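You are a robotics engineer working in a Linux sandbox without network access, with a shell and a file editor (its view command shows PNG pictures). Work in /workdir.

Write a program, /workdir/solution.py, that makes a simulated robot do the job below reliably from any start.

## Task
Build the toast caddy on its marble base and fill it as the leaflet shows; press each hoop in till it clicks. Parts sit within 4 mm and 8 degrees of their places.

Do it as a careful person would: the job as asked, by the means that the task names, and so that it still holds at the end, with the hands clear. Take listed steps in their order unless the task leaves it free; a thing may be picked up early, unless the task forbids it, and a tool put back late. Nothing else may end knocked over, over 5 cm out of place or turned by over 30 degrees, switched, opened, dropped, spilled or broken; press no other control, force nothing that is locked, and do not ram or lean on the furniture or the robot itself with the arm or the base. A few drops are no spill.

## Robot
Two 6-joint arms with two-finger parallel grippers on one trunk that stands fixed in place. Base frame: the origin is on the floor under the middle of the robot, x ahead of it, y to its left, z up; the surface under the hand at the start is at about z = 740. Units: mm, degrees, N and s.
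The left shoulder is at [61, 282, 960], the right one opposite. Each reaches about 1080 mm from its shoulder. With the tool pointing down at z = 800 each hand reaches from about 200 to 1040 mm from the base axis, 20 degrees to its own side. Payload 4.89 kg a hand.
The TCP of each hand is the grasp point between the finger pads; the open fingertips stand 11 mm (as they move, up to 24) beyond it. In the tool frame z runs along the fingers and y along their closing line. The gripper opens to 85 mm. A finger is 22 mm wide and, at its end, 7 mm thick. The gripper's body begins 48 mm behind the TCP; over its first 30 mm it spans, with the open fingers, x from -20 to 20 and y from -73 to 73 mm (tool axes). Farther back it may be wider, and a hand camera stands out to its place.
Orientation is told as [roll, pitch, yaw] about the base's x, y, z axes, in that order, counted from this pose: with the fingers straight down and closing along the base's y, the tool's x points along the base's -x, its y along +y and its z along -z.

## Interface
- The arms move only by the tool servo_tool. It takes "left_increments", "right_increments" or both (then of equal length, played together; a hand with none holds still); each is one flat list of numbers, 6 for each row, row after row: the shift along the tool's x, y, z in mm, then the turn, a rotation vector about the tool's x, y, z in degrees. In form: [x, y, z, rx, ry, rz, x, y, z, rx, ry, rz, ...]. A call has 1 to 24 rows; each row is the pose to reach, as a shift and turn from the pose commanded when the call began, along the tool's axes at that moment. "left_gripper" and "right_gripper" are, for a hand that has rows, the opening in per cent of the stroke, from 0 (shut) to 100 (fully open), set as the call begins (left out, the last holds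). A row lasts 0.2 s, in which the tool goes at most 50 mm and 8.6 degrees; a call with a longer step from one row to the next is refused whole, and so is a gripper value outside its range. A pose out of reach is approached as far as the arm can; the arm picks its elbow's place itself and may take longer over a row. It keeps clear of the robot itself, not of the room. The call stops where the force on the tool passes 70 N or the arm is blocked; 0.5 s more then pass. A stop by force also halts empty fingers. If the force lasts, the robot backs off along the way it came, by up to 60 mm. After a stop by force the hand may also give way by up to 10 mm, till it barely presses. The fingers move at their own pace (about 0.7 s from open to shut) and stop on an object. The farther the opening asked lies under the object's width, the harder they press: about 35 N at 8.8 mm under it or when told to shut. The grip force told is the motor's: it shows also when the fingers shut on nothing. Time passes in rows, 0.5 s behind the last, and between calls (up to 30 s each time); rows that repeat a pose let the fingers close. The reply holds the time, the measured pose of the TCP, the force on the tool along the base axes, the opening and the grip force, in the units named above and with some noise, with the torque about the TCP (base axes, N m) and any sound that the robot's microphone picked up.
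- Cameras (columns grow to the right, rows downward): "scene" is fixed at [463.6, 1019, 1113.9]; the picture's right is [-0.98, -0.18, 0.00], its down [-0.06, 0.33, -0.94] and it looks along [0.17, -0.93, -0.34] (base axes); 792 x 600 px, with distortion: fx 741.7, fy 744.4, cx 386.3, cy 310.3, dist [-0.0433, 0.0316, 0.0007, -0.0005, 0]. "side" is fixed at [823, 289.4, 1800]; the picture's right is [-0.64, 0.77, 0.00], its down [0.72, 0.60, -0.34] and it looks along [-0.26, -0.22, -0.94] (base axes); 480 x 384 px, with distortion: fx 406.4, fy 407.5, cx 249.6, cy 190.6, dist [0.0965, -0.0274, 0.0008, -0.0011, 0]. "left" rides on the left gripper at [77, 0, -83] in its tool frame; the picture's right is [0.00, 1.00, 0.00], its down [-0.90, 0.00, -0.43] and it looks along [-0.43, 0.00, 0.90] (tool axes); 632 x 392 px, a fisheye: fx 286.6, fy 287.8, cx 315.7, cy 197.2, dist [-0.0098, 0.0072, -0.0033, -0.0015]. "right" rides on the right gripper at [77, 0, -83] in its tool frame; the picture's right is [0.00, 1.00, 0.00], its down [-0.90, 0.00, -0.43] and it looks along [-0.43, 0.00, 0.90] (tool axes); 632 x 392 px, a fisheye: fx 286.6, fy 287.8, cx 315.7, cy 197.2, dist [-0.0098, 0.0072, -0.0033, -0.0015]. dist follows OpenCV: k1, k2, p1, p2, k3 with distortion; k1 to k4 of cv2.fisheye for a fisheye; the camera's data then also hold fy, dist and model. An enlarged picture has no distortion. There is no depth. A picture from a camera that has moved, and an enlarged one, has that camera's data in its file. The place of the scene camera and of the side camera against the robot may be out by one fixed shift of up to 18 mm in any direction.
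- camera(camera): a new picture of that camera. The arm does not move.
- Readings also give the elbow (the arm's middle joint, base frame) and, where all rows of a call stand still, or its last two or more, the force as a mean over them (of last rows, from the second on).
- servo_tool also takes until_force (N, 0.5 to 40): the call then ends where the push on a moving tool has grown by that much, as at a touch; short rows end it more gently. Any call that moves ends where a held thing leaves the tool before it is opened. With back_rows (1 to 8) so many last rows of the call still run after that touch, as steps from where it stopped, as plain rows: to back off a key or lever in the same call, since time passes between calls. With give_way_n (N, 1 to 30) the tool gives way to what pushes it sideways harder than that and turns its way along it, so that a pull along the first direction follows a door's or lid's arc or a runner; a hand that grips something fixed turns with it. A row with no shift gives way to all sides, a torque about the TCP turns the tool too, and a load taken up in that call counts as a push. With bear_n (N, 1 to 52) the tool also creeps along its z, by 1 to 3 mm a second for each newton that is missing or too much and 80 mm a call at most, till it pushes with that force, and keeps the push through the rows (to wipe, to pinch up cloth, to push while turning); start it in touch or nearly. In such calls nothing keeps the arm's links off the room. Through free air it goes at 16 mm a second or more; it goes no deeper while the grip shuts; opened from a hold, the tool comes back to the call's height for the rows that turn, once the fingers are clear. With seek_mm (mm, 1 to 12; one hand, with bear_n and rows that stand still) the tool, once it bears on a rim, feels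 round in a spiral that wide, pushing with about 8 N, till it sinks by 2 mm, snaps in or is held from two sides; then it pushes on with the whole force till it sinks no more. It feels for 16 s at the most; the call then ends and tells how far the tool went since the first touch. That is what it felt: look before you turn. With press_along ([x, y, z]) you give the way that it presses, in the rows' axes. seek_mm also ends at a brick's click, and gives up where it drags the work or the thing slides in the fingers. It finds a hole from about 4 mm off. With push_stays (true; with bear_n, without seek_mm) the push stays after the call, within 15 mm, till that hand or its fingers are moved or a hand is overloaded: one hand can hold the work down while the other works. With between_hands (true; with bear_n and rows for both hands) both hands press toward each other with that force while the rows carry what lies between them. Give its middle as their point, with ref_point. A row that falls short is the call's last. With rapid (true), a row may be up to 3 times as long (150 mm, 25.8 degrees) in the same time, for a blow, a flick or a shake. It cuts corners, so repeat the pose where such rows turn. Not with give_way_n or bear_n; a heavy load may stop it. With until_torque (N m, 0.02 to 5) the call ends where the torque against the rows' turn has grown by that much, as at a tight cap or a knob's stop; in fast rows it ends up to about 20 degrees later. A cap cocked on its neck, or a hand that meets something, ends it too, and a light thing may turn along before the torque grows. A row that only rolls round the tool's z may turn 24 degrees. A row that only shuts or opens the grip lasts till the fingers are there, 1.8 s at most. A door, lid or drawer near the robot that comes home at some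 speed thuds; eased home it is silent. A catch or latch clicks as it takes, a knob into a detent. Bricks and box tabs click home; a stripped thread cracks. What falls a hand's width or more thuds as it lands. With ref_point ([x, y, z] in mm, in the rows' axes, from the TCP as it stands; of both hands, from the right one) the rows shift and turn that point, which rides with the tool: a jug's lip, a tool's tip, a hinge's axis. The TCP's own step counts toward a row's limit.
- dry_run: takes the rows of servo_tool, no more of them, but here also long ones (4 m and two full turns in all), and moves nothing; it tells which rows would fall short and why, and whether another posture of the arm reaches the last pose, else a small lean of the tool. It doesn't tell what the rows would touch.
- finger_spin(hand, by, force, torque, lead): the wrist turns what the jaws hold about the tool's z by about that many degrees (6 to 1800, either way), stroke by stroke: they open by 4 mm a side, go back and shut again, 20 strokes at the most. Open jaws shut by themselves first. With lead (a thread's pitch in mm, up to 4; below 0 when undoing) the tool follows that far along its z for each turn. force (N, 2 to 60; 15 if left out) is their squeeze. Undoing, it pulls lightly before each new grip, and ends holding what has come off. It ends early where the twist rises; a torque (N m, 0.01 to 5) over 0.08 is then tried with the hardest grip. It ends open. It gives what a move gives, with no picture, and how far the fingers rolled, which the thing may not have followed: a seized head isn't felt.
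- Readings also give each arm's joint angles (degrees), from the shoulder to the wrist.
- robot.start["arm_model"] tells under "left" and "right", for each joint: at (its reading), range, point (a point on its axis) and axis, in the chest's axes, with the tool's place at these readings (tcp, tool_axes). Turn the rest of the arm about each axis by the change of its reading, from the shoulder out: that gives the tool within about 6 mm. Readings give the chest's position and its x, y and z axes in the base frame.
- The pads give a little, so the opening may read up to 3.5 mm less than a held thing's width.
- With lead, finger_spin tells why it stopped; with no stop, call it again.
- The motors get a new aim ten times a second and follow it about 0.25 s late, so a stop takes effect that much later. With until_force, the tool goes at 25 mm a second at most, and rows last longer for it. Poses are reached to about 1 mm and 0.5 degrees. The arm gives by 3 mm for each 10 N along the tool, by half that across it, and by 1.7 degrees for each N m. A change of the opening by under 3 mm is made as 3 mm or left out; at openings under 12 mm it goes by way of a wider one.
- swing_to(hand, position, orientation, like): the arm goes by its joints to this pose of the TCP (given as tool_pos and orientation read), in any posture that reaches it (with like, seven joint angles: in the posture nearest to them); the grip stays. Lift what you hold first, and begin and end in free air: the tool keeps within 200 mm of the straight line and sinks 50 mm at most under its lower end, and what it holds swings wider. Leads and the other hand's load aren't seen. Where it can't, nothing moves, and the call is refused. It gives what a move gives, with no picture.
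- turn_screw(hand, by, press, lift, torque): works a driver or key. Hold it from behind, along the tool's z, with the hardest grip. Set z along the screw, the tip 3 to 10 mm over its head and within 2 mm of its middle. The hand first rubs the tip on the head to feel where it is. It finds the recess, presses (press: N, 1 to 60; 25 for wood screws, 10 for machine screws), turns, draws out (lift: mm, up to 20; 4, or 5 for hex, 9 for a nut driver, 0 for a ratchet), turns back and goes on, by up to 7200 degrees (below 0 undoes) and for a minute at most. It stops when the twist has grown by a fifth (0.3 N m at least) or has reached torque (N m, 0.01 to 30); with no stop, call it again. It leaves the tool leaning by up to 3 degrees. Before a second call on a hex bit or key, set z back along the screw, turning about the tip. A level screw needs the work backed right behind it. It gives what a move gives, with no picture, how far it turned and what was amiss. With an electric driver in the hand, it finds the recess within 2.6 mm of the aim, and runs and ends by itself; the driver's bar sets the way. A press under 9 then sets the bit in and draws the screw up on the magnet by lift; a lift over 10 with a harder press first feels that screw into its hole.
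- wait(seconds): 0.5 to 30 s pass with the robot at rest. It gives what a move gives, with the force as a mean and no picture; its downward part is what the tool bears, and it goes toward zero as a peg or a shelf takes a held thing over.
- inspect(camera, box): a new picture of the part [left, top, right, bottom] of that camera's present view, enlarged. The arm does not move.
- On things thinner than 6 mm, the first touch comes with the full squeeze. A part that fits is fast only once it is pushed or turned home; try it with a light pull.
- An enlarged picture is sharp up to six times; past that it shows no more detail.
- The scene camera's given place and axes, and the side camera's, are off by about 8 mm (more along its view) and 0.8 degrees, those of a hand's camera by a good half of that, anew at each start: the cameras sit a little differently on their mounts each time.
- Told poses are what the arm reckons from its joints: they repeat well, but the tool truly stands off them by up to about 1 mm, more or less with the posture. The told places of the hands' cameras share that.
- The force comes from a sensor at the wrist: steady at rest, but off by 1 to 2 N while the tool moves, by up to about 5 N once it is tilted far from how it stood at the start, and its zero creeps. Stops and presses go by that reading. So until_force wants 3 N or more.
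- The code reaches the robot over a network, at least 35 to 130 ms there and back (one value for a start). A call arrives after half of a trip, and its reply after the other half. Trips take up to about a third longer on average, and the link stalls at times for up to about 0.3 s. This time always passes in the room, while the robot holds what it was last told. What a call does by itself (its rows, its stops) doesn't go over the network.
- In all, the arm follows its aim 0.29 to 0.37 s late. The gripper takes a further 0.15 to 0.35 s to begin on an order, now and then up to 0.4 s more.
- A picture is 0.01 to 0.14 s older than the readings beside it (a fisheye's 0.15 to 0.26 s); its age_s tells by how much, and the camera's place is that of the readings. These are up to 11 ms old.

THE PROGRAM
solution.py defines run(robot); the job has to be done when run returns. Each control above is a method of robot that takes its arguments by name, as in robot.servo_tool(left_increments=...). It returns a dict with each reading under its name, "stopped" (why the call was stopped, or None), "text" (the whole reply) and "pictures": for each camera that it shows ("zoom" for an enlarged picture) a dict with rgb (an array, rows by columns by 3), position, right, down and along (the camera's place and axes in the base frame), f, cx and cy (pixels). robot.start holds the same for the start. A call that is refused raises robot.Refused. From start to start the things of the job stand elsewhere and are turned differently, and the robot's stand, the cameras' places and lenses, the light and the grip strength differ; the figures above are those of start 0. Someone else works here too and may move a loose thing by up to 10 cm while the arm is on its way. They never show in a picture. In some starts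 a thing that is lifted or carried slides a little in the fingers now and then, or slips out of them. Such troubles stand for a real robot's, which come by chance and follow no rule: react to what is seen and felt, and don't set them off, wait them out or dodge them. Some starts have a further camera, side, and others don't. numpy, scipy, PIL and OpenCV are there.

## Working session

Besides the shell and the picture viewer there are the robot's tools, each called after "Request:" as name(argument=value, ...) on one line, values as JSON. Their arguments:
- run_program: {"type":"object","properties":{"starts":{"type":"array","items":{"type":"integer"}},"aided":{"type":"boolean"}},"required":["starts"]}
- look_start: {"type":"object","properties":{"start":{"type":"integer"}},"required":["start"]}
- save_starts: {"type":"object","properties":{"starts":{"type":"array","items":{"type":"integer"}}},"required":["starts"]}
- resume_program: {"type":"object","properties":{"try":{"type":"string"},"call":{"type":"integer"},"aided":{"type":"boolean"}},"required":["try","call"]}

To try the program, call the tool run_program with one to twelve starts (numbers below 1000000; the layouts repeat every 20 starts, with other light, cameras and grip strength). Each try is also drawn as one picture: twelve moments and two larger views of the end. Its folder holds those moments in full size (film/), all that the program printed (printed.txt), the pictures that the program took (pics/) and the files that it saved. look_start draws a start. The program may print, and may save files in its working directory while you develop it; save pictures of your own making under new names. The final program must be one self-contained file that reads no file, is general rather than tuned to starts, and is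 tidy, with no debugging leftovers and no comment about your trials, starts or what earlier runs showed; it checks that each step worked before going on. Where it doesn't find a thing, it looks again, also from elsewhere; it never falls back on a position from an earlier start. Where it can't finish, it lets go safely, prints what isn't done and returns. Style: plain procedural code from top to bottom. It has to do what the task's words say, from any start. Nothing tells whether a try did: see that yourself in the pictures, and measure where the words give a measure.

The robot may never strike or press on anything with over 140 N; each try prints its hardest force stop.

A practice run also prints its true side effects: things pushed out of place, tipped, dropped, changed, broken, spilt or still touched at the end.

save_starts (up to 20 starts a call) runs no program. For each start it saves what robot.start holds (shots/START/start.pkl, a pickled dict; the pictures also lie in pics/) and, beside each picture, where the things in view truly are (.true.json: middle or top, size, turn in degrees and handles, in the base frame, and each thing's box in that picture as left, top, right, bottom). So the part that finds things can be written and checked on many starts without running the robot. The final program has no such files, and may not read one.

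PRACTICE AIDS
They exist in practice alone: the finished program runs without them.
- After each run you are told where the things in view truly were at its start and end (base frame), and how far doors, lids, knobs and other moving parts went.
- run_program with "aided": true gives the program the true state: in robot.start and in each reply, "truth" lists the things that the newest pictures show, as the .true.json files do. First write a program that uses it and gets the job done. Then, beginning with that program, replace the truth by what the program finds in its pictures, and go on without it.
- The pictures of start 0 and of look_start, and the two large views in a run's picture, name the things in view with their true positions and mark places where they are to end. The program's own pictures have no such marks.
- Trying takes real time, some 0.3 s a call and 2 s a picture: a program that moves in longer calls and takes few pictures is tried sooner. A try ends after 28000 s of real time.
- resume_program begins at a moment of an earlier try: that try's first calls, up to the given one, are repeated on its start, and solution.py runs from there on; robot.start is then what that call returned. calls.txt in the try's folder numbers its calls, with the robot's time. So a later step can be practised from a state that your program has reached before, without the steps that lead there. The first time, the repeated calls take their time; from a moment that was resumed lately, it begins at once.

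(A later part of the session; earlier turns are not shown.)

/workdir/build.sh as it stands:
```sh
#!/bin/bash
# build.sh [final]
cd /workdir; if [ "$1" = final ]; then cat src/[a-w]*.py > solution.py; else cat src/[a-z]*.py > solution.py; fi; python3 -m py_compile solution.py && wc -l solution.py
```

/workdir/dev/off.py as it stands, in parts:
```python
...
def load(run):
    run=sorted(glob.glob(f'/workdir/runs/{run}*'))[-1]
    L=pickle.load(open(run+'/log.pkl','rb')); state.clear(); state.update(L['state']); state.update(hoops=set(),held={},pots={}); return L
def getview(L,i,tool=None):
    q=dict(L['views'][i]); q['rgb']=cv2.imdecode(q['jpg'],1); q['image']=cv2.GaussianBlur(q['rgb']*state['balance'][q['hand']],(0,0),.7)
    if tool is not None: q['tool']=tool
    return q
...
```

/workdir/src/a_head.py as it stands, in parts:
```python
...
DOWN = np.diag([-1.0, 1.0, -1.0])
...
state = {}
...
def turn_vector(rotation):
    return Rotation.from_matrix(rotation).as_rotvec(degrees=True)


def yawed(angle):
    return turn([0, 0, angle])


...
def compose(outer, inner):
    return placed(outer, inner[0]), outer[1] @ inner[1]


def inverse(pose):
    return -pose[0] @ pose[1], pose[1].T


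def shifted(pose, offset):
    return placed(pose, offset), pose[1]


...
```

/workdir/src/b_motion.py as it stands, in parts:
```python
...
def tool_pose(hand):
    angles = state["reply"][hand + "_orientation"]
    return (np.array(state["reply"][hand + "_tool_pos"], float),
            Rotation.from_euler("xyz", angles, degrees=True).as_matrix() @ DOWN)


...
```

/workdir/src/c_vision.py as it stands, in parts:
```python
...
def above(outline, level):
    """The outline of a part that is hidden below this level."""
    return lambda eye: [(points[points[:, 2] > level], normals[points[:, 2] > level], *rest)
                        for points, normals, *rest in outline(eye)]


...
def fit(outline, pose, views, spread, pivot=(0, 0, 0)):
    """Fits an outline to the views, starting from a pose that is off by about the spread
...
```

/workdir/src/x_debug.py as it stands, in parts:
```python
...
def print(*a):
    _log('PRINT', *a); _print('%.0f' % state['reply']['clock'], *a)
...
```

```bash
cd /workdir && cat src/d_find.py
```

```text
# ---------------------------------------------------------------- the parts

def make_parts():
    """The parts in the leaflet's order. 'place' is where a part belongs, in the frame of the base;
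    'grip' is the tool's pose in the part's frame; the openings are for coming down on it and for letting go."""
    def at(x, y, z, yaw=0):
        return np.array([x, y, z], float), yawed(yaw)

    def gripped(x, top, depth, width):
        return np.array([x, 0, top - depth + fingertip_reach(width)]), DOWN

    half = POT_SIZE / 2
    hoops = [dict(kind="hoop", name=f"hoop {5 - slot}", slot=slot, hand="left", outline=hoop_outline,
                  box=box_corners((-33, -3, 0), (33, 3, HOOP_HEIGHT)), height=HOOP_HEIGHT - 15,
                  place=at(0, (slot - 2) * HOOP_PITCH, -HOLE_DEPTH), grip=gripped(0, HOOP_HEIGHT, 15, WIRE),
                  width=WIRE, wide=32.0, tight=0.0, loose=14.0) for slot in (4, 3, 2, 1, 0)]
    pots = [dict(kind="pot", name=name, likeness=likeness, filling=filling,
                 outline=partial(pot_outline, likeness=likeness, filling=filling),
                 box=box_corners((-half,) * 3, (half,) * 3), height=POT_SIZE - 10,
                 place=at(0, side * WELL_OFFSET, half - WELL_DEPTH, -90 * side),
                 grip=gripped(0, half, 19, POT_SIZE), width=POT_SIZE, wide=66.0, tight=0.0, loose=56.0)
            for name, likeness, filling, side in (("butter pot", blue_likeness, butter_tone, 1),
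                                                  ("jam pot", red_likeness, jam_tone, -1))]
    slices = [dict(kind="toast", name=f"slice {gap + 1}", hand="right", outline=toast_outline,
                   box=box_corners((-68, -6, 0), (68, 6, TOAST_HEIGHT)), height=TOAST_HEIGHT - 13,
                   place=at(0, (1.5 - gap) * HOOP_PITCH, 0),
                   grip=gripped(TOAST_PEAK_X, TOAST_HEIGHT, 14, TOAST_THICKNESS),
                   width=TOAST_THICKNESS, wide=30.0, tight=10.7, loose=15.5) for gap in range(4)]
    return hoops + pots + slices


def place_of(part):
    return compose(state["base"], part["place"])


# ---------------------------------------------------------------- looking

def viewpoint(hand, target, yaw, slope, distance):
    """The tool's pose whose camera faces the target from that distance, looking `slope` degrees off straight down."""
    eye, axes = state["mount"][hand]
    rotation = yawed(yaw) @ turn([0, angle_between(axes[:, 2], UP) - slope, 0]) @ DOWN
    return target - rotation @ (eye + distance * axes[:, 2]), rotation


def look(hand, points, margin=10.0):
    """An enlarged picture of the points and a margin (mm) round them."""
    lens = dict(state["lens"][hand], hand=hand, tool=tool_pose(hand))
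    pixels = project(lens, points)
    pad = margin * lens["f"] / np.linalg.norm(np.mean(points, axis=0) - eye_pose(lens)[0])
    size = np.array(lens["rgb"].shape[1::-1])
    low = np.clip(pixels.min(0) - pad, 0, size - 40).astype(int)
    high = np.clip(pixels.max(0) + pad, low + 40, size).astype(int)
    return make_view(hand, command("inspect", camera=hand, box=[*low.tolist(), *high.tolist()])["pictures"]["zoom"])


def look_from(hand, points, yaw, slope, distance, margin=10.0):
    travel(hand, viewpoint(hand, np.mean(points, axis=0), yaw, slope, distance), STROKE)
    return look(hand, points, margin)


def overviews(hand):
    """Whole pictures of the table from one place after another, for as long as the caller asks for more."""
    park(other(hand))
    for x, y in ((500, 220), (430, 400), (430, 20), (620, 330), (620, 60), (520, -180)):
        travel(hand, (np.array([x, y * side_of(hand), state["table"] + 310.0]), DOWN), STROKE)
        yield make_view(hand, command("camera", camera=hand)["pictures"][hand])


def top_corners(pose, size):
    return placed(pose, box_corners((-size[0] / 2, -size[1] / 2, 0), (size[0] / 2, size[1] / 2, 0)))


def yaw_of(pose):
    return heading(pose[1][:, 0])


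def levelled(pose, z):
    return np.append(pose[0][:2], z), yawed(yaw_of(pose))


# ---------------------------------------------------------------- finding the base

def view_base(hand, base, yaw, slope, distance, margin=15.0):
    return look_from(hand, top_corners(base, BASE_SIZE), yaw_of(base) + yaw, slope, distance, margin)


def base_guesses(hand):
    if state["base"] is not None:
        yield state["base"]
    for overview in overviews(hand):
        yield from spot_base([overview])


def find_base(hand):
    """Returns the view in which the base was recognised."""
    for guess in base_guesses(hand):
        if guess[0][0] < 820:
            view = view_base(hand, guess, 0, 10, 280, 25)
            base, support = fit(base_outline, guess, [view], (8, 8, 3, 0.4, 0.4, 3))
            if support > 0.6:
                state["base"] = levelled(base, state["table"] + BASE_SIZE[2])
                return view
    raise Setback("the marble base is not to be seen")


def calibrate_camera(hand):
    """Finds the camera's place on the hand, and its colour cast, from the marble base."""
    park(other(hand))
    views = [find_base(hand)]
    views += [view_base(hand, state["base"], yaw * side_of(hand), slope, distance)
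              for yaw, slope, distance in ((70, 18, 200), (0, 24, 210), (-70, 36, 390))]
    base, support = calibrate(hand, state["base"], views, (8, 8, 0.7, 0.1, 0.1, 3))
    if support < 0.6:
        raise Setback("the views of the base disagree")
    state["table"] = base[0][2] - BASE_SIZE[2]
    state["base"] = levelled(base, base[0][2])
    colours, seen = sample(views[0], placed(base, flat_grid((-22, -55), (22, 55), 0, 1.0)))
    colours = colours[seen & (colours.max(-1) < 245)]
    if len(colours) > 100:
        marble = np.median(colours, axis=0)
        state["balance"][hand] *= marble[1] / marble * MARBLE_TINT


def refit_base(view):
    part, in_hand = state["held"].get(view["hand"], (None, None))
    if part and part["kind"] == "pot":
        view = dict(view, load=in_hand[0])
    base, support = fit(base_outline, state["base"], [view], (2, 2, 0, 0, 0, 0.7))
    return base if support > 0.45 else None


def registered(view):
    """The view shifted so that it shows the base where the working hand has found it."""
    base, support = fit(base_outline, state["base"], [view], (1.5, 1.5, 1, 0.1, 0.1, 0.4))
    if support < 0.4:
        return view
    return dict(view, tool=compose(state["base"], compose(inverse(base), view["tool"])))


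# ---------------------------------------------------------------- finding loose parts

def holder_guesses(hand, name, spot):
    if name in state:
        yield state[name]
    for overview in overviews(hand):
        score, pose = spot([overview])
        if score > 0.35:
            yield pose


def hoop_in_stand(hand):
    standing = above(hoop_outline, STAND_SIZE[2] + 2)
    for guess in holder_guesses(hand, "stand", spot_stand):
        view = look_from(hand, top_corners(guess, STAND_SIZE) + 20 * UP, yaw_of(guess) + 30, 30, 290, 30)
        stand, support = fit(stand_outline, guess, [view], (8, 8, 0, 0, 0, 3))
        if support > 0.5:
            state["stand"] = stand
            for slot in range(-2, 3):
                guess = shifted(stand, (0, slot * STAND_PITCH, -STAND_SIZE[2]))
                pose, support = fit(standing, guess, [view], (1, 1, 0.3, 5, 0.5, 1.5), (0, 0, 7))
                if support > 0.55:
                    return pose
            return None


def toast_in_rack(hand):
    for rack in holder_guesses(hand, "rack", spot_rack):
        guesses = [shifted(rack, (-19, slot * TOAST_PITCH, 0)) for slot in (1.5, 0.5, -0.5, -1.5)]
        corners = placed(rack, box_corners((-87, -105, 0), (49, 105, TOAST_HEIGHT)))
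        view = look_from(hand, corners, yaw_of(rack), 15, 300, 20)
        for guess in guesses:
            pose, support = fit(toast_outline, guess, [view], (7, 7, 0.3, 3, 0.3, 3))
            if support > 0.6:
                state["rack"] = rack
                return pose


def views_round(hand, place, reach):
    """Pictures of a place from the left, the front and the right."""
    corners = place + box_corners((-reach, -reach, -20), (reach, reach, 25))
    return [look_from(hand, corners, yaw, 28, 330, 20) for yaw in (-85, 0, 85)]


def mouth_evidence(part, pose, views):
    """Above zero if the filling shows at the pot's z end, or fails to at the other one."""
    evidence = 0.0
    for view in views:
        eye = local(pose, eye_pose(view)[0])
        if abs(eye[2]) > POT_SIZE / 2 + 0.22 * np.linalg.norm(eye):
            end = np.sign(eye[2])
            face = [np.column_stack([circle(radius, 36), np.full(36, end * POT_SIZE / 2)]) for radius in range(8, 19)]
            evidence += end * np.percentile(part["filling"](sample(view, placed(pose, face))[0]), 85)
    return evidence


def examine_pot(hand, part, place):
    """Looks from three sides at what may be the pot. Returns its pose, if it is."""
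    views = views_round(hand, place, 37)
    best, best_support = None, 0.6
    for pose in solve_pot(views, part["likeness"], place):
        rising = pose[1][2, 2]
        if (rising if abs(rising) > 0.7 else mouth_evidence(part, pose, views)) < 0:
            pose = pose[0], pose[1] @ turn([180, 0, 0])
        for _ in range(2):
            pose, support = fit(part["outline"], pose, views, (1.5, 1.5, 1.5, 4, 4, 0))
        if support > best_support and 16 < pose[0][2] - state["table"] < 62:
            best, best_support = pose, support
    return best


def find_pot(part):
    refused = []
    for hand in HANDS:
        for overview in overviews(hand):
            for merit, place, _ in pot_blobs(overview, part["likeness"]):
                if merit > 0.2 and len(refused) < 8 and all(np.linalg.norm(place - spot) > 30 for spot in refused):
                    pose = examine_pot(nearer_hand(place), part, place)
                    if pose is not None:
                        return pose
                    refused.append(place)
```

```bash
cd /workdir && cat src/e_task.py; cat src/x_debug.py; cat src/y_tmp.py
```

```text
# ---------------------------------------------------------------- taking parts

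def obstacles(part):
    """Points on what stands near the pots."""
    clouds = [placed(state["base"], flat_grid((-48, -113), (49, 114), 0, 4.0)).reshape(-1, 3)]
    clouds += [placed(shifted(state["base"], (0, (slot - 2) * HOOP_PITCH, -HOLE_DEPTH)), hoop_line())
               for slot in state["hoops"]]
    if "stand" in state:
        clouds.append(placed(state["stand"], flat_grid((-45, -130), (46, 131), 0, 4.0)).reshape(-1, 3))
    if "rack" in state:
        clouds += [placed(state["rack"], flat_grid((-90, -120), (55, 121), z, 5.0)).reshape(-1, 3) for z in (28, 76)]
    ball = POT_SIZE * 0.6 * unit(np.random.default_rng(0).normal(size=(300, 3)))
    clouds += [pose[0] + ball for name, pose in state["pots"].items() if name != part["name"]]
    return np.vstack(clouds)


def clearance(tool, opening, points):
    """How near the open hand comes to the points on its way down to this pose."""
    points = local(tool, points)
    points[:, 1] = abs(points[:, 1])
    tip = fingertip_reach(POT_SIZE)
    boxes = [((-11, 20, -500), (11, opening / 2 + 13, tip)), ((-20, 20, -500), (20, 73, tip - 38)),
             ((-45, 0, -500), (105, 45, -55))]
    return min(np.linalg.norm(points - np.clip(points, low, high), axis=1).min() for low, high in boxes)


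def pot_grip(part, pose):
    """The tool's pose for taking the pot: along its axis if it stands, across it near the bottom if it lies."""
    axis = pose[1][:, 2]
    if axis[2] > 0.7:
        tools = [compose((pose[0], frame_along(axis) @ yawed(yaw)), part["grip"]) for yaw in range(-90, 91, 10)]
    else:
        up = unit(UP - axis * axis[2])
        position = pose[0] - 12 * axis + (fingertip_reach(POT_SIZE) - 10) * up
        tools = [(position, np.column_stack([x, np.cross(-up, x), -up])) for x in (axis, -axis)]
        tools = [tool for tool in tools if abs(yaw_and_tilt(tool[1])[0]) < 115]
    points = obstacles(part)
    return max(tools, key=lambda tool: min(clearance(tool, part["wide"], points), 15)
               - 0.02 * abs(yaw_and_tilt(tool[1])[0]))


def close_on(hand, part, pose):
    """Toast is gripped in a single stroke to just under its thickness; a further small step would crush it."""
    in_hand = compose(inverse(tool_pose(hand)), pose)
    set_opening(hand, part["tight"])
    if abs(opening_of(hand) - part["width"]) > 3.5:
        raise Setback(f"the fingers did not close on the {part['kind']}")
    state["held"][hand] = part, in_hand


def pick(hand, part, pose, tool):
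    """Comes down along the fingers, makes sure that the part is still there, grips it and lifts it."""
    travel(hand, shifted(tool, (0, 0, -65)), part["wide"])
    settle(hand, shifted(tool, (0, 0, -65)), 3.0)
    if feel(hand, tool):
        raise Setback("the hand met something on its way down")
    outline = above(hoop_outline, STAND_SIZE[2] + 2) if part["kind"] == "hoop" else part["outline"]
    found, support = fit(outline, pose, [look(hand, placed(pose, part["box"]))], (1, 1, 0.1, 1, 0.3, 1))
    if support < 0.45 or np.linalg.norm(found[0] - pose[0]) > 4:
        raise Setback(f"the {part['kind']} is not where it was")
    aside = local(tool_pose(hand), placed(found, local(pose, placed(tool, (0, 0, 12)))))[1]
    if abs(aside) > 1.2:
        move(hand, shifted(tool_pose(hand), (0, aside, 0)))
    close_on(hand, part, found)
    if feel(hand, moved_by(hand, 32 * UP), 12):
        raise Setback(f"the {part['kind']} does not come free")


def tool_for(hand, pose):
    """The tool's pose that puts the held part at this pose."""
    return compose(pose, inverse(state["held"][hand][1]))


def let_go(hand):
    part, _ = state["held"].pop(hand)
    set_opening(hand, part["loose"])


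def axes_from(x, z):
    return np.column_stack([x, np.cross(z, x), z])


def facing(part, pose, tool_rotation):
    """Of the poses in which a round or symmetric part looks the same, the one that best suits the tool's rotation."""
    turns = {"pot": range(0, 360, 2), "hoop": (0, 180), "toast": (0,)}[part["kind"]]
    return pose[0], max((pose[1] @ yawed(angle) for angle in turns),
                        key=lambda rotation: np.trace(tool_rotation.T @ rotation @ DOWN))


def hand_over(giver):
    """Passes a part that is held crosswise to the other hand, which takes it by its top.
    The hands lean towards each other, so that neither has to lie level."""
    taker, side = other(giver), side_of(giver)
    part, in_hand = state["held"][giver]
    top, along = unit(np.array([0, -side, 1.0])), unit(np.array([0, -side, -1.0]))
    rotation = axes_from(top, along) @ axes_from(unit(in_hand[1][:, 2] * [1, 1, 0]), UP).T
    park(taker)
    travel(giver, (np.array([470.0, 0, state["table"] + 150]), rotation))
    taking = axes_from(along if part["kind"] == "pot" else np.array([-1.0, 0, 0]), -top)
    pose = facing(part, held_pose(giver), taking)
    move(taker, shifted(compose(pose, part["grip"]), (0, 0, -110)), part["wide"])
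    pose, support = fit(part["outline"], pose, [look(taker, placed(pose, part["box"]))], (2, 2, 1, 3, 3, 2))
    tool = compose(pose, part["grip"])
    gap = -local(tool_pose(giver), placed(tool, (0, 0, fingertip_reach(part["width"])))) @ (top @ rotation)
    tool = shifted(tool, (0, 0, -max(gap + 15, 0)))
    move(taker, shifted(tool, (0, 0, -45)))
    settle(taker, shifted(tool, (0, 0, -45)))
    if feel(taker, tool):
        raise Setback("the hands met")
    close_on(taker, part, pose)
    let_go(giver)
    back_off(giver, 80)
    park(giver)


def fetch(part):
    """Finds the part and takes it, upright, into a hand."""
    if part["kind"] == "pot":
        pose = find_pot(part)
        if pose is None:
            raise Setback(f"the {part['name']} is not to be seen")
        hand = nearer_hand(pose[0])
        tool = pot_grip(part, pose)
        pick(hand, part, facing(part, pose, tool[1]), tool)
    else:
        hand = part["hand"]
        pose = hoop_in_stand(hand) if part["kind"] == "hoop" else toast_in_rack(hand)
        if pose is None:
            raise Setback(f"no {part['kind']} is to be seen")
        pick(hand, part, pose, compose(pose, part["grip"]))


# ---------------------------------------------------------------- putting parts in

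def watch(hand, part):
    """Stations the free hand, on its own side, so that its camera sees the part's place from the side."""
    height, angle = {"hoop": (30, 62), "pot": (26, 25), "toast": (60, 62)}[part["kind"]]
    target = placed(state["base"], np.append(part["place"][0][:2], height))
    yaw = -side_of(hand) * max(angle - side_of(hand) * yaw_of(state["base"]), 25)
    goal = viewpoint(hand, target, yaw, 58, 315)
    if miss(hand, goal) > 5:
        rise(hand)
        move(hand, goal, STROKE)


def locate_base(hand):
    """Makes sure, with the camera of the hand that is over it, where the base is."""
    base = refit_base(look(hand, top_corners(state["base"], BASE_SIZE)))
    if base is None:
        state["base moved"] = True
        raise Setback("the base is not where it was")
    state["base"] = base


def two_views(hand, part, pose):
    """The part and the base as both cameras see them. The base's pose is taken anew from the hand's own view."""
    corners = np.vstack([placed(pose, part["box"]), top_corners(state["base"], BASE_SIZE)])
    own = look(hand, corners)
    state["base"] = refit_base(own) or state["base"]
    return [own, registered(look(other(hand), corners))]


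def measure_in_hand(hand):
    part, _ = state["held"][hand]
    pose = held_pose(hand)
    pivot = local(pose, placed(tool_pose(hand), (0, 0, 12)))
    pose, support = fit(part["outline"], pose, two_views(hand, part, pose), (2, 1.2, 2, 2, 4, 1), pivot)
    if support < 0.45:
        raise Setback(f"the {part['kind']} is not seen in the hand")
    state["held"][hand] = part, compose(inverse(tool_pose(hand)), pose)


def line_up(hand, part, gap):
    """Brings the held part to `gap` over its place, and corrects for how it sits in the fingers."""
    if feel(hand, tool_for(hand, shifted(place_of(part), (0, 0, gap)))):
        raise Setback(f"the {part['kind']} met something over its place")
    for _ in range(3):
        measure_in_hand(hand)
        goal = tool_for(hand, shifted(place_of(part), (0, 0, gap)))
        error = miss(hand, goal)
        settle(hand, goal)
        if error < 4:
            break
    foot = (0, 0, part["box"][0, 2])
    for _ in range(3):
        shift = (placed(place_of(part), foot) - placed(held_pose(hand), foot)) * [1, 1, 0]
        if np.linalg.norm(shift) > 0.72:
            move(hand, moved_by(hand, shift))


def push_till_click(hand, most, travel_limit):
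    """Presses down a little at a time, till the click is heard, the force is reached or the way is used up."""
    start = tool_pose(hand)
    for _ in range(int(travel_limit / 2)):
        if state["clicked"] or state["reply"][hand + "_wrist_force"][2] > most:
            break
        servo(hand, [np.append(-2 * UP @ start[1], np.zeros(3))] * 2)


def press_hoop(hand, part):
    """Presses on the middle of the bar with the shut fingertips."""
    hoop = shifted(place_of(part), (0, 0, HOOP_HEIGHT + fingertip_reach(0)))
    tool = compose(hoop, (np.zeros(3), yawed(90) @ DOWN))
    rise(hand, tool[0][2] + 20)
    move(hand, shifted(tool, (0, 0, -20)), 0)
    settle(hand, shifted(tool, (0, 0, -20)))
    if feel(hand, shifted(tool, (0, 0, 4))):
        push_till_click(hand, 55, 30)


def put_in(hand, part):
    gap = {"hoop": HOLE_DEPTH + 7, "pot": WELL_DEPTH + 7, "toast": HOOP_HEIGHT - HOLE_DEPTH + 30}[part["kind"]]
    travel(hand, tool_for(hand, place_of(part)))
    locate_base(hand)
    watch(other(hand), part)
    line_up(hand, part, gap)
    state["clicked"] = False
    height = local(place_of(part), held_pose(hand)[0])[2]
    feel(hand, moved_by(hand, -(height + (0.5 if part["kind"] == "toast" else 3)) * UP))
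    if local(place_of(part), held_pose(hand)[0])[2] > 6:
        raise Setback(f"the {part['kind']} does not go in")
    if part["kind"] == "hoop":
        push_till_click(hand, 0.45 * grip_force(hand), 10)
    let_go(hand)
    if part["kind"] == "hoop" and not state["clicked"]:
        press_hoop(hand, part)
    rise(hand)


def check_seat(hand, part):
    views = two_views(hand, part, place_of(part))
    place = place_of(part)
    outline = above(part["outline"], 2 - part["place"][0][2])
    pose, support = fit(outline, place, views, (1.5, 1.5, 1.5, 2, 2, 1))
    shift, rotation = compose(inverse(place), pose)
    if support < 0.35 or np.linalg.norm(shift) > 3 or np.linalg.norm(turn_vector(rotation)) > 6:
        raise Setback(f"the {part['kind']} does not sit in its place")


def recover():
    """Draws both hands back out of whatever they were at, the empty ones first."""
    for hand in sorted(HANDS, key=lambda hand: hand in state["held"]):
        if hand not in state["held"] and opening_of(hand) < 14:
            set_opening(hand, 15.5)
        if tool_pose(hand)[1][2, 2] > -0.9:
            back_off(hand, 70)
        rise(hand)


def install(part):
    if not state["held"]:
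        fetch(part)
    hand = next(iter(state["held"]))
    if state["held"][hand][1][1][2, 2] > -0.7:
        hand_over(hand)
        hand = other(hand)
    put_in(hand, part)
    if part["kind"] == "hoop":
        state["hoops"].add(part["slot"])
    if part["kind"] == "pot":
        state["pots"][part["name"]] = place_of(part)
    try:
        check_seat(hand, part)
    except Setback as setback:
        print("CHECK", setback)


def persist(name, step, *arguments):
    for attempt in range(5):
        try:
            if attempt:
                recover()
            step(*arguments)
            return True
        except Setback as setback:
            print(f"{name}: {setback}")
    return False


def run(robot):
    state.clear()
    state.update(robot=robot, reply=dict(robot.start), table=TABLE_Z, base=None, held={}, hoops=set(), pots={},
                 clicked=False, lens={hand: robot.start["pictures"][hand] for hand in HANDS},
                 balance={hand: np.ones(3, np.float32) for hand in HANDS})
    state["mount"] = {hand: compose(inverse(tool_pose(hand)), camera_pose(state["lens"][hand])) for hand in HANDS}
    state["base"] = spot_base([make_view(hand, state["lens"][hand]) for hand in HANDS])[0]
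    for hand in ("right", "left"):
        if not persist("camera", calibrate_camera, hand):
            return
    for part in make_parts():
        if not persist(part["name"], install, part):
            print("not done:", part["name"])
            if state["held"]:
                return
    for hand in HANDS:
        park(hand)


# ================================================================ DEBUG ONLY
import pickle, sys, traceback, time
_D = dict(log=None, views=[], fits=[], truth={}, lasttruth=[])
def _ps(p): return '%s %s' % (np.round(p[0], 1).tolist(), Rotation.from_matrix(p[1]).as_euler('xyz', degrees=True).round(1).tolist())
def _log(*a):
    _D['log'].write('%6.1f #%d ' % (state.get('reply', {}).get('clock', 0), _D.get('n', 0)) + ' '.join(str(x) for x in a) + '\n'); _D['log'].flush()
_print = print
def print(*a):
    _log('PRINT', *a); _print('%.0f' % state['reply']['clock'], *a)
_command = command
def command(control, **k):
    r = _command(control, **k); _D['n'] = _D.get('n', 0) + 1
    if 'truth' in r: _D['lasttruth'] = r['truth']
    if control == 'servo_tool':
        for h in HANDS:
            if h + '_increments' in k:
                _log('  servo', h, len(k[h + '_increments']) // 6, {q: round(v, 1) for q, v in k.items() if 'incr' not in q and not isinstance(v, list)}, r[h + '_tool_pos'], r[h + '_orientation'], 'F', r[h + '_wrist_force'], 'w', r[h + '_width'], r[h + '_gripper_force'], (r['stopped'] or '')[:110], r.get('heard', ''), r['text'][:300].replace('\n', ' ') if 'short' in r['text'] else '')
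    return r
_make_view = make_view
def make_view(hand, picture):
    v = _make_view(hand, picture); v['id'] = len(_D['views'])
    q = {k: x for k, x in v.items() if k not in ('image', 'rgb')}
    q.update(jpg=cv2.imencode('.jpg', v['rgb'], [cv2.IMWRITE_JPEG_QUALITY, 97, cv2.IMWRITE_JPEG_SAMPLING_FACTOR, cv2.IMWRITE_JPEG_SAMPLING_FACTOR_444])[1], truth=_D['lasttruth'], by=[f.name for f in traceback.extract_stack()[-6:-1]], clock=state['reply']['clock'], call=_D.get('n', 0))
    _D['views'].append(q); return v
_above = above
def above(outline, level):
    f = _above(outline, level); f.inner = (outline, level); return f
def _oname(o):
    if hasattr(o, 'inner'): n, k = _oname(o.inner[0]); return n, dict(k, above=o.inner[1])
    if isinstance(o, partial): return o.func.__name__, {k: (v.__name__ if callable(v) else v) for k, v in o.keywords.items()}
    return o.__name__, {}
def _near(name, pose):
    key, off = {'hoop': ('hoop', 33.2), 'toast': ('toast', 38), 'pot': ('pot', 0), 'base': ('marble', -11)}.get(name.split('_')[0], (None, 0))
    c = placed(pose, (0, 0, off)); L = [t for t in _D['lasttruth'] if key and key in t['name']]
    if not L: return ''
    t = min(L, key=lambda t: np.linalg.norm(c - t['centre']))
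    return 'ERR %s true yaw %s tilt %s' % ((c - t['centre']).round(1).tolist(), t.get('yaw'), t.get('tilt'))
_fit = fit
def fit(outline, pose, views, spread, pivot=(0, 0, 0), **k):
    p, s = _fit(outline, pose, views, spread, pivot, **k); by = traceback.extract_stack()[-2].name
    d = compose(inverse(pose), p); n = _oname(outline)
    _log('FIT%d' % len(_D['fits']), by, n[0], [v['id'] for v in views], 'sup %.2f' % s, _ps(p), 'delta', _ps(d), _near(n[0], p))
    _D['fits'].append(dict(by=by, outline=n, guess=pose, views=[(v['id'], v['tool']) for v in views], load=[v.get('load') for v in views], spread=spread, pivot=pivot, pose=p, support=s, hoops=set(state['hoops']), mount=dict(state['mount']), clock=state['reply']['clock']))
    return p, s
def _traced(f):
    def g(*a, **k):
        _log('>', f.__name__, [x['name'] if isinstance(x, dict) and 'name' in x else x for x in a if isinstance(x, (str, float, int)) or isinstance(x, dict) and 'name' in x]); return f(*a, **k)
    return g
for _n in 'calibrate_camera fetch pick hand_over put_in line_up press_hoop check_seat recover examine_pot find_base install'.split():
    if _n in globals(): globals()[_n] = _traced(globals()[_n])
_run = run
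def run(robot):
    _D.update(log=open('log.txt', 'w'), views=[], fits=[], n=0, ends=[])
    t0, c0 = time.time(), time.process_time()
    try: _run(robot)
    except Exception:
        _log(traceback.format_exc()); _print(traceback.format_exc()[-900:])
    finally:
        _log('END', 'real %.0f s cpu %.0f s' % (time.time() - t0, time.process_time() - c0)); pickle.dump(dict(views=_D['views'], fits=_D['fits'], ends=_D['ends'], state={k: v for k, v in state.items() if k in ('mount', 'balance', 'table', 'base', 'stand', 'rack', 'lens')}), open('log.pkl', 'wb'))
def run(robot):
    _D.update(log=open('log.txt', 'w'), views=[], fits=[], n=0, ends=[])
    try:
        state.clear()
        state.update(robot=robot, reply=dict(robot.start), table=TABLE_Z, base=None, held={}, hoops=set(), pots={},
                     clicked=False, lens={hand: robot.start["pictures"][hand] for hand in HANDS},
                     balance={hand: np.ones(3, np.float32) for hand in HANDS})
        state["mount"] = {hand: compose(inverse(tool_pose(hand)), camera_pose(state["lens"][hand])) for hand in HANDS}
        state["base"] = spot_base([make_view(hand, state["lens"][hand]) for hand in HANDS])[0]
        for hand in ("right", "left"):
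            persist("camera", calibrate_camera, hand)
        parts = make_parts(); b = state["base"][0][:2]
        rnd = np.random.default_rng(int(abs(b[0] * 10)))
        if min(np.linalg.norm(b - q) for q in ((654, -17), (645, -5))) < 4:
            part = parts[5]
            for i in range(8):
                try:
                    fetch(part); hand = next(iter(state["held"]))
                    home = moved_by(hand, -32 * UP)
                    travel(hand, at_height((state["base"][0], DOWN), 950))
                    travel(hand, shifted(home, (0, 0, -40)))
                    feel(hand, home)
                    let_go(hand); rise(hand)
                except Setback as s:
                    print(i, s); recover()
                    next(overviews("left")); _log('DROP', [(t['name'], t['centre'], t['yaw'], t['tilt']) for t in _D['lasttruth'] if 'pot' in t['name']])
            return
        n = int(rnd.integers(1, 3))
        for part in parts[:n]: persist(part["name"], install, part)
        seen = []
        for part in parts[n:5]:
            try:
                fetch(part); mode = rnd.random()
                if mode < 0.4:
                    move("left", moved_by("left", np.array([rnd.normal() * 2, rnd.normal() * 4, rnd.uniform(0, 60)])))
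                    state["held"].clear(); servo("left", [[0, 0, -25 * k, 0, 0, 0] for k in (1, 2, 3)], 9)
                else:
                    rise("left"); here = tool_pose("left"); goal = tool_for("left", place_of(part)); d = (goal[0] - here[0]) * [1, 1, 0]
                    move("left", moved_by("left", d * rnd.uniform(0, .9)))
                    state["held"].clear(); v = rnd.uniform(0, 35) * unit(d) @ here[1]
                    servo("left", [np.append(v * k, np.zeros(3)) for k in (1, 2, 3, 4)], 9)
                state["reply"].update(robot.wait(seconds=1.5))
                hoop_in_stand("left")
                ids = []
                for k, o in zip(range(3), overviews("left")):
                    ids.append(o['id'])
                    if k == 0: T = [t for t in _D['lasttruth'] if 'hoop' in t['name']]
                    else: T += [t for t in _D['lasttruth'] if 'hoop' in t['name'] and all(np.linalg.norm(np.subtract(t['centre'], u['centre'])) > 2 for u in T)]
                loose = [t for t in T if (t['tilt'] > 10 or abs(t['centre'][2] - 781) > 4) and all(np.linalg.norm(np.subtract(t['centre'], c)) > 3 for c in seen)]
                for t in loose:
                    seen.append(t['centre']); place = np.array([*t['centre'][:2], 755.]) + rnd.normal(size=3) * [8, 8, 0]
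                    V = views_round(nearer_hand(place), place, 55)
                    _log('HOOP', ids, [v['id'] for v in V], sorted(state['hoops']), t['centre'], t['yaw'], t['tilt'])
                if not loose: _log('NOLOOSE', [(t['centre'], t['tilt']) for t in T])
            except Setback as s:
                print(s); recover()
    except Exception:
        _log(traceback.format_exc()); _print(traceback.format_exc()[-900:])
    finally:
        pickle.dump(dict(views=_D['views'], fits=_D['fits'], ends=_D['ends'], state={k: v for k, v in state.items() if k in ('mount', 'balance', 'table', 'base', 'stand', 'rack', 'lens')}), open('log.pkl', 'wb'))
```

View /workdir/start0/pics/000_scene.png

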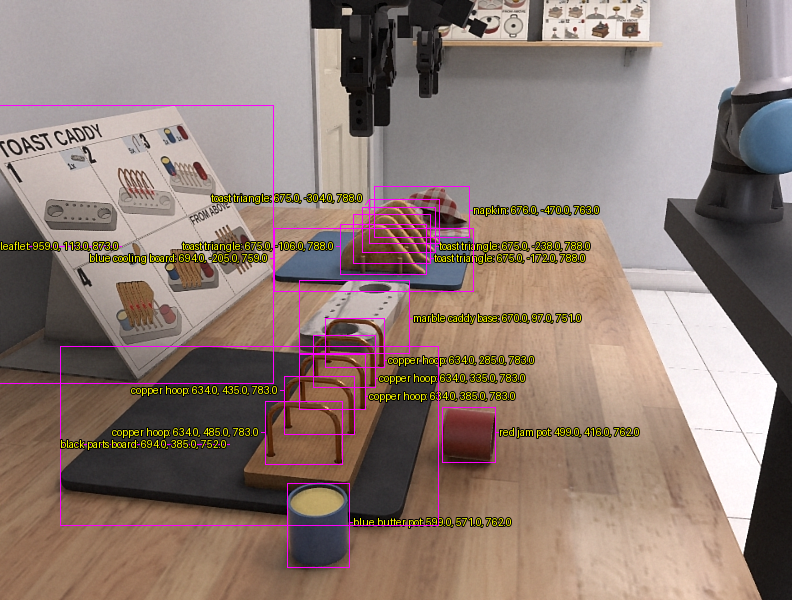

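```bash
cd /workdir && ls . dev runs; cat dev/off.py dev/show.py dev/hoopset.py dev/t_hoop.py dev/mkresume.py; ls runs/017* | head -30
```

```text
.:
__pycache__
build.sh
dev
leaf.py
m.py
pics
runs
shots
solution.py
src
start0
summ.py
summ.txt
v

dev:
e1.py
e2.py
e3.py
e4.py
gaps.py
hoopset.py
lib0.py
lib1.py
mkresume.py
off.py
potfits.py
potset.py
prof.py
show.py
t1.py
t2.py
t3.py
t4.py
t5.py
t6.py
t7.py
t8.py
t9.py
t_cal.py
t_col.py
t_hoop.py
t_hoop2.py
t_pot.py
t_pot2.py
x_toast.py

runs:
002_start1
003_start3
004_start3
005_start10
005_start11
005_start12
005_start6
005_start7
005_start8
007_start3
008_start3
009_start3
010_start0
010_start1
010_start4
010_start9
011_start4
012_start4
013_start3
013_start4
013_start6
013_start7
014_start4
015_start0
015_start1
015_start13
015_start15
015_start17
015_start18
015_start19
015_start2
015_start5
015_start9
016_start1
016_start17
016_start20
016_start21
016_start24
016_start29
016_start37
016_start4
016_start41
016_start44
017_start1
017_start10
017_start11
017_start2
017_start3
017_start4
017_start5
017_start6
017_start7
017_start8
import sys,json,glob,pickle,time,os
for f in sorted(glob.glob('/workdir/src/[a-w]*.py')): exec(compile(open(f).read(),f,'exec'))
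def things(s):
    seen={}
    for f in glob.glob(f'/workdir/shots/{s}/pics/*.true.json'):
        for t in json.load(open(f))['things']: seen[(t['name'],tuple(t['centre']))]=t
    return list(seen.values())
def setup(d):
    state.clear(); state.update(reply=dict(d),mount={},hoops=set(),table=740.,held={},balance={h:np.ones(3,np.float32) for h in HANDS})
    for h in HANDS: state['mount'][h]=compose(inverse(tool_pose(h)),camera_pose(d['pictures'][h]))
    state['told_mount']=dict(state['mount'])
def oldview(c,p,o,z,w=85):
    state['reply'].update({c+'_tool_pos':p,c+'_orientation':o,c+'_width':w}); return make_view(c,z)
def draw(view,outline,pose,im=None,col=(0,255,0)):
    im=view['rgb'][:,:,::-1].copy() if im is None else im
    for p,n,l,hw in outline(local(pose,eye_pose(view)[0])):
        for q in ([p] if not hw else [p+n*hw,p-n*hw]):
            P=placed(pose,q)
            for (u,v),hid in zip(project(view,P),behind_gripper(view,P)): cv2.circle(im,(int(u*16),int(v*16)),20,(0,0,255) if hid else col,-1,cv2.LINE_AA,4)
    return im
def sheet(ims,cols,cell,out='/workdir/v/a.png'):
    ims=[cv2.resize(i,(cell,int(cell*i.shape[0]/i.shape[1])),interpolation=cv2.INTER_AREA) for i in ims]; rows=[]
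    for i in range(0,len(ims),cols):
        r=ims[i:i+cols]; c=np.zeros((max(x.shape[0] for x in r),cell*cols,3),np.uint8)
        for j,x in enumerate(r): c[:x.shape[0],j*cell:(j+1)*cell]=x
        rows.append(c)
    cv2.imwrite(out,np.vstack(rows))
def ps(pose): return '%s %s'%(pose[0].round(1),Rotation.from_matrix(pose[1]).as_euler('xyz',degrees=True).round(1))
np.set_printoptions(suppress=True,linewidth=160)
def load(run):
    run=sorted(glob.glob(f'/workdir/runs/{run}*'))[-1]
    L=pickle.load(open(run+'/log.pkl','rb')); state.clear(); state.update(L['state']); state.update(hoops=set(),held={},pots={}); return L
def getview(L,i,tool=None):
    q=dict(L['views'][i]); q['rgb']=cv2.imdecode(q['jpg'],1); q['image']=cv2.GaussianBlur(q['rgb']*state['balance'][q['hand']],(0,0),.7)
    if tool is not None: q['tool']=tool
    return q
def getfit(L,k):
    f=L['fits'][k]; state['hoops']=f['hoops']; state['mount']=f['mount']; n,kw=f['outline']; kw=dict(kw); lv=kw.pop('above',None); kw.pop('buried',None)
    o=partial(globals()[n],**{a:(globals()[b] if isinstance(b,str) else b) for a,b in kw.items()})
    V=[getview(L,i,t) for i,t in f['views']]
    for v,l in zip(V,f.get('load',[])):
        if l is not None: v['load']=l
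    return f,(o if lv is None else above(o,lv)),V
def label(im,t): cv2.putText(im,str(t),(4,22),0,.7,(0,255,255),2); return im
def err(L,v,key,pose,off=0):
    c=placed(pose,(0,0,off)); T=[t for t in v['truth'] if key in t['name']]
    if not T: return ''
    t=min(T,key=lambda t:np.linalg.norm(c-t['centre'])); return 'ERR %s tilt %s'%((c-t['centre']).round(1),t['tilt'])
def resid(o,pose,V,reach=2.5):
    r=[];P=[];W=[]
    for v in V:
        p,n,t=edge_table(o,pose,v,reach); a,w=strongest_edges(t); r.append(a); P.append(local(pose,p)); W.append(w)
    return np.concatenate(r),np.vstack(P),np.concatenate(W)
exec(open('/workdir/dev/off.py').read())
# show.py run cols cell f12 v3 ...
L=load(sys.argv[1]); ims=[]
for a in sys.argv[4:]:
    if a[0]=='v': ims.append(label(getview(L,int(a[1:]))['rgb'][:,:,::-1].copy(),a))
    else:
        f,o,V=getfit(L,int(a[1:]))
        for v in V: ims.append(label(draw(v,o,f['pose']),'%s v%d %.2f'%(a,v['id'],f['support'])))
sheet(ims,int(sys.argv[2]),int(sys.argv[3]))
exec(open('/workdir/dev/off.py').read())
import re,ast
def hoopset(pat='017_*'):
    for run in sorted(glob.glob('/workdir/runs/'+pat)):
        L=pickle.load(open(run+'/log.pkl','rb')); state.clear(); state.update(L['state']); state.update(hoops=set(),held={},pots={})
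        for l in open(run+'/log.txt'):
            m=re.search(r'HOOP (\[.*?\]) (\[.*?\]) (\[.*?\]) (\[.*?\]) (\S+) (\S+)',l)
            if m:
                state['hoops']=set(ast.literal_eval(m[3]))
                O=ast.literal_eval(m[1])
                state['standing']=[f['pose'] for f in L['fits'] if f['by']=='hoop_in_stand' and f['views'][0][0]==O[0]-1 and 'hoop' in f['outline'][0] and f['support']>.55]
                yield run.split('start')[-1],[getview(L,i) for i in O],[getview(L,i) for i in ast.literal_eval(m[2])],np.array(ast.literal_eval(m[4])),float(m[5]),float(m[6]),getview(L,O[0]-1)
if __name__=='__main__':
    ims=[]
    for k,(run,O,V,c,yaw,tilt,S) in enumerate(hoopset()):
        v=V[1]; p=project(v,c); r=int(62*v['f']/330); x,y=p.astype(int); im=cv2.copyMakeBorder(v['rgb'][:,:,::-1],r,r,r,r,0)[y:y+2*r,x:x+2*r]
        ims.append(label(cv2.resize(im,(220,220),interpolation=cv2.INTER_AREA),'%d s%s'%(k,run)))
    sheet(ims,7,220); print(v['rgb'].shape,v['f'])
__name__='x'
exec(open('/workdir/dev/hoopset.py').read())
ims=[]
for k,(run,O,V,c,yaw,tilt,S) in enumerate(hoopset()):
    t0=time.time()
    standing=[]
    for slot in range(-2,3):
        pose,s=fit(above(hoop_outline,16),shifted(state['stand'],(0,slot*50,-14)),[S],(1,1,.3,5,.5,1.5),(0,0,7))
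        if s>.55: standing.append(pose)
    known=standing+[shifted(state['base'],(0,(s-2)*24,-16)) for s in state['hoops']]
    txt=''
    for o in O:
        sp=spot_hoops(o,known); txt+=' ['+' '.join('%.2f%s'%(m,'*' if np.linalg.norm((p-c)[:2])<25 else '') for m,p in sp)+']'
    t1=time.time()
    near=np.append(c[:2]+[6,-5],755); R=[]
    print(k,run,len(standing),txt,"%.1f"%(t1-t0)); continue
    for q in solve_hoop(V,near,known):
        for _ in range(2): q,s=fit(hoop_outline,q,V,(1.5,1.5,1.5,3,3,3),(0,0,35))
        R.append((s,q))
    s,q=max(R,key=lambda r:r[0]); P=placed(q,box_corners((-32.5,-2.5,0),(32.5,2.5,66.5)))
    print(k,run,len(standing),txt,'| sup',' '.join('%.2f'%r[0] for r in R),(P.mean(0)-c).round(1),'%.1f %.1f'%(t1-t0,time.time()-t1))
    v=V[1]; im=draw(v,hoop_outline,q); p=project(v,c); r=int(62*v['f']/330); x,y=p.astype(int); im=cv2.copyMakeBorder(im,r,r,r,r,0)[y:y+2*r,x:x+2*r]
    ims.append(label(cv2.resize(im,(220,220),interpolation=cv2.INTER_AREA),'%d %.2f'%(k,s)))

#!/usr/bin/env python3
# mkresume.py run first_part_index [last]  -> src/y_resume.py (development only)
import sys,pickle,glob,os
if len(sys.argv)<2:
    if os.path.exists('/workdir/src/y_resume.py'): os.remove('/workdir/src/y_resume.py')
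    sys.exit()
run=sorted(glob.glob(f'/workdir/runs/{sys.argv[1]}*'))[-1]
S=pickle.load(open(run+'/log.pkl','rb'))['state']; k=int(sys.argv[2]); e=int(sys.argv[3]) if len(sys.argv)>3 else 99
open('/workdir/src/y_resume.py','w').write(f'''
_S = pickle.loads({pickle.dumps(S)!r})
_parts = make_parts
def calibrate_camera(hand):
    state.update(_S)
    for p in _parts()[:{k}]:
        if p['kind'] == 'hoop': state['hoops'].add(p['slot'])
        if p['kind'] == 'pot': state['pots'][p['name']] = place_of(p)
def make_parts(): return _parts()[{k}:{e}]
def spot_base(views, f=spot_base): return f(views) if 'stand' in state else [_S['base']]
_run2 = run
def run(robot):
    robot.start['pictures'] = pickle.loads({pickle.dumps({h:dict(v,rgb=None) for h,v in pickle.load(open(f"/workdir/shots/{run.split('start')[-1]}/start.pkl",'rb'))['pictures'].items() if h in ('left','right')}) if os.path.exists(f"/workdir/shots/{run.split('start')[-1]}/start.pkl") else b''!r} or pickle.dumps(_S['lens']))
    for v in robot.start['pictures'].values(): v['rgb'] = np.zeros((392, 632, 3), np.uint8)
    _run2(robot)
''')
runs/017_start1:
calls.txt
film
film.png
log.pkl
log.txt
pics
printed.txt
solution.py

runs/017_start10:
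calls.txt
film
film.png
log.pkl
log.txt
pics
printed.txt
solution.py

runs/017_start11:
calls.txt
film
film.png
log.pkl
log.txt
pics
printed.txt
solution.py
```

```bash
cd /workdir && mv src/y_tmp.py dev/y_drop_old.py && cat > src/y_tmp.py <<'E'
def run(robot):
    state.clear(); state.update(robot=robot, reply=dict(robot.start))
    hand='left'; origin=inverse(tool_pose(hand)); out=open('reach.txt','w')
    first=True
    for z in (770, 965):
        for yaw in (-85,0,85):
            out.write(f'z {z} yaw {yaw}\n')
            for y in range(-300,801,100):
                line=''
                for x in (150,200,250,300,350,700,800,900,980):
                    poses=[(np.array([550.,y,z]),yawed(yaw)@DOWN),(np.array([x,y,z],float),yawed(yaw)@DOWN)]
                    rows=[np.append(s,turn_vector(r)) for s,r in (compose(origin,p) for p in poses)]
                    r=robot.dry_run(left_increments=[float(v) for v in np.ravel(rows)])
                    ok='every row is in reach' in r['text']
                    if not ok and first: out.write(str({k:v for k,v in r.items() if k!='pictures'})+'\n'); first=False
                    line+=' %4d'%x if ok else '    .'
                out.write('%5d: %s\n'%(y,line))
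E
./build.sh
cat > dev/t_stand.py <<'E'
exec(open('/workdir/dev/off.py').read())
for run in sorted(glob.glob('/workdir/runs/015_*')):
    L=load(os.path.basename(run)+'$'*0) if 0 else pickle.load(open(run+'/log.pkl','rb'))
    state.clear(); state.update(L['state']); state.update(hoops=set(),held={},pots={})
    for f in L['fits']:
        if f['outline'][0]=='stand_outline':
            v=getview(L,f['views'][0][0]); S=[]
            for slot in range(-2,3):
                pose,s=fit(above(hoop_outline,16),shifted(f['pose'],(0,slot*50,-14)),[v],(1,1,.3,5,.5,1.5),(0,0,7)); S.append(s)
            print(run[-7:],5-len(f['hoops']),'%.2f'%f['support'],np.round(S,2))
E
python3 dev/t_stand.py
```

```text
1523 solution.py
_start0 5 0.94 [0.89 0.89 0.94 1.   1.  ]
_start0 4 0.96 [0.07 0.93 1.   1.   1.  ]
_start0 3 0.96 [0.08 0.1  0.96 1.   1.  ]
_start0 2 0.97 [0.1  0.12 0.09 1.   1.  ]
_start0 1 0.98 [0.08 0.08 0.08 0.08 1.  ]
_start1 5 0.95 [0.95 0.84 0.89 0.94 1.  ]
_start1 5 0.94 [0.87 0.87 0.91 0.96 1.  ]
_start1 4 0.95 [0.08 0.89 0.89 0.94 1.  ]
_start1 3 0.96 [0.08 0.06 0.87 0.96 1.  ]
_start1 2 0.97 [0.07 0.08 0.1  0.94 1.  ]
_start1 2 0.99 [0.07 0.08 0.07 0.03 1.  ]
_start1 1 1.00 [0.08 0.09 0.1  0.09 0.23]
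_start1 1 1.00 [0.07 0.08 0.09 0.08 0.2 ]
_start1 1 1.00 [0.09 0.09 0.06 0.06 0.22]
_start1 1 1.00 [0.04 0.06 0.1  0.06 0.23]
_start1 1 1.00 [0.07 0.06 0.08 0.1  0.24]
start13 5 0.88 [0.85 0.91 0.91 1.   1.  ]
start13 4 0.89 [0.08 0.92 0.93 1.   1.  ]
start13 3 0.89 [0.07 0.14 0.93 1.   1.  ]
start13 2 0.96 [0.04 0.07 0.07 1.   1.  ]
start13 1 0.96 [0.05 0.06 0.06 0.08 1.  ]
start15 5 0.94 [0.89 0.83 0.86 0.94 0.98]
start15 4 0.95 [0.07 0.89 0.87 0.94 0.98]
start15 3 0.96 [0.11 0.16 0.89 0.94 1.  ]
start15 2 0.97 [0.11 0.12 0.1  0.94 0.98]
start15 1 0.98 [0.11 0.14 0.11 0.08 1.  ]
start17 5 0.91 [0.87 0.95 0.87 0.96 1.  ]
start17 4 0.94 [0.07 0.96 0.87 0.96 1.  ]
start17 3 0.94 [0.09 0.09 0.89 0.96 1.  ]
start17 2 0.96 [0.08 0.14 0.09 0.96 1.  ]
start17 1 0.98 [0.05 0.06 0.06 0.11 1.  ]
start18 5 0.93 [0.89 0.83 0.93 1.   0.87]
start18 4 0.94 [0.1  0.89 0.98 1.   0.91]
start18 3 0.94 [0.08 0.12 0.94 1.   0.91]
start18 2 0.96 [0.06 0.07 0.13 1.   0.89]
start18 1 0.98 [0.08 0.08 0.07 0.08 0.91]
start19 5 0.93 [0.89 0.94 0.94 1.   1.  ]
start19 4 0.95 [0.08 0.93 0.94 1.   1.  ]
start19 3 0.95 [0.07 0.08 0.94 1.   1.  ]
start19 2 0.97 [0.07 0.06 0.06 1.   1.  ]
start19 1 0.98 [0.05 0.09 0.08 0.06 1.  ]
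_start2 5 0.93 [0.87 0.91 0.94 1.   0.91]
_start2 4 0.94 [0.08 0.91 0.94 1.   0.89]
_start2 3 0.95 [0.07 0.08 0.94 1.   0.87]
_start2 2 0.96 [0.06 0.06 0.05 1.   0.91]
_start2 1 0.98 [0.08 0.08 0.06 0.03 0.89]
_start5 5 0.93 [0.87 0.87 0.96 1.   1.  ]
_start5 4 0.95 [0.07 0.91 0.98 1.   1.  ]
_start5 3 0.96 [0.07 0.08 0.94 1.   1.  ]
_start5 2 0.97 [0.07 0.1  0.11 1.   1.  ]
_start5 1 0.98 [0.09 0.09 0.06 0.07 1.  ]
_start9 5 0.93 [0.89 0.86 0.91 0.94 0.98]
_start9 4 0.92 [0.1  0.84 0.94 0.94 1.  ]
_start9 3 0.95 [0.06 0.11 0.9  0.96 1.  ]
_start9 2 0.94 [0.05 0.11 0.08 0.94 1.  ]
_start9 1 0.98 [0.07 0.07 0.1  0.1  1.  ]
```

Request:
run_program(starts=[0], aided=true)

```text
start 0: the program ran to its end; ended at 65 s after 648 calls; force stops 0; side effects: none; picture: runs/018_start0/film.png
truly, at the start (base frame, mm): marble caddy base middle [670.0, 97.0, 751.0], turned -4.0 degrees; red jam pot middle [499.0, 416.0, 762.0], turned -93.0 degrees; blue butter pot middle [599.0, 571.0, 762.0], turned -144.0 degrees; toast triangle middle [675.0, -106.0, 788.0], turned 0.0 degrees; toast triangle middle [675.0, -172.0, 788.0], turned 0.0 degrees; toast triangle middle [675.0, -238.0, 788.0], turned 0.0 degrees; toast triangle middle [675.0, -304.0, 788.0], turned 0.0 degrees; copper hoop middle [634.0, 485.0, 783.0], turned 0.0 degrees; copper hoop middle [634.0, 435.0, 783.0], turned 0.0 degrees; copper hoop middle [634.0, 385.0, 783.0], turned 0.0 degrees; copper hoop middle [634.0, 335.0, 783.0], turned 0.0 degrees; copper hoop middle [634.0, 285.0, 783.0], turned 0.0 degrees; blue cooling board middle [694.0, -205.0, 759.0], turned -90.0 degrees; black parts board middle [694.0, 385.0, 752.0], turned -90.0 degrees; napkin middle [676.0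, -470.0, 763.0], its own corners [[683.0, -485.0, 741.0], [739.0, -551.0, 745.0], [752.0, -479.0, 771.0], [557.0, -383.0, 743.0]], 23% lying open; leaflet middle [959.0, 113.0, 873.0], turned -93.0 degrees
truly, at the end (base frame, mm): marble caddy base middle [670.0, 97.0, 751.0], turned -4.0 degrees; red jam pot middle [499.0, 416.0, 762.0], turned -93.0 degrees; blue butter pot middle [599.0, 571.0, 762.0], turned -144.0 degrees; toast triangle middle [675.0, -106.0, 788.0], turned 0.0 degrees; toast triangle middle [675.0, -172.0, 788.0], turned 0.0 degrees; toast triangle middle [675.0, -238.0, 788.0], turned 0.0 degrees; toast triangle middle [675.0, -304.0, 788.0], turned 0.0 degrees; copper hoop middle [634.0, 485.0, 783.0], turned 0.0 degrees; copper hoop middle [634.0, 435.0, 783.0], turned 0.0 degrees; copper hoop middle [634.0, 385.0, 783.0], turned 0.0 degrees; copper hoop middle [634.0, 335.0, 783.0], turned 0.0 degrees; copper hoop middle [634.0, 285.0, 783.0], turned 0.0 degrees; blue cooling board middle [694.0, -205.0, 759.0], turned -90.0 degrees; black parts board middle [694.0, 385.0, 752.0], turned -90.0 degrees; napkin middle [676.0, -470.0, 763.0], its own corners [[683.0, -485.0, 741.0], [739.0, -551.0, 745.0], [752.0, -479.0, 771.0], [557.0, -383.0, 743.0]], 23% lying open; leaflet middle [959.0, 113.0, 873.0], turned -93.0 degrees
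```

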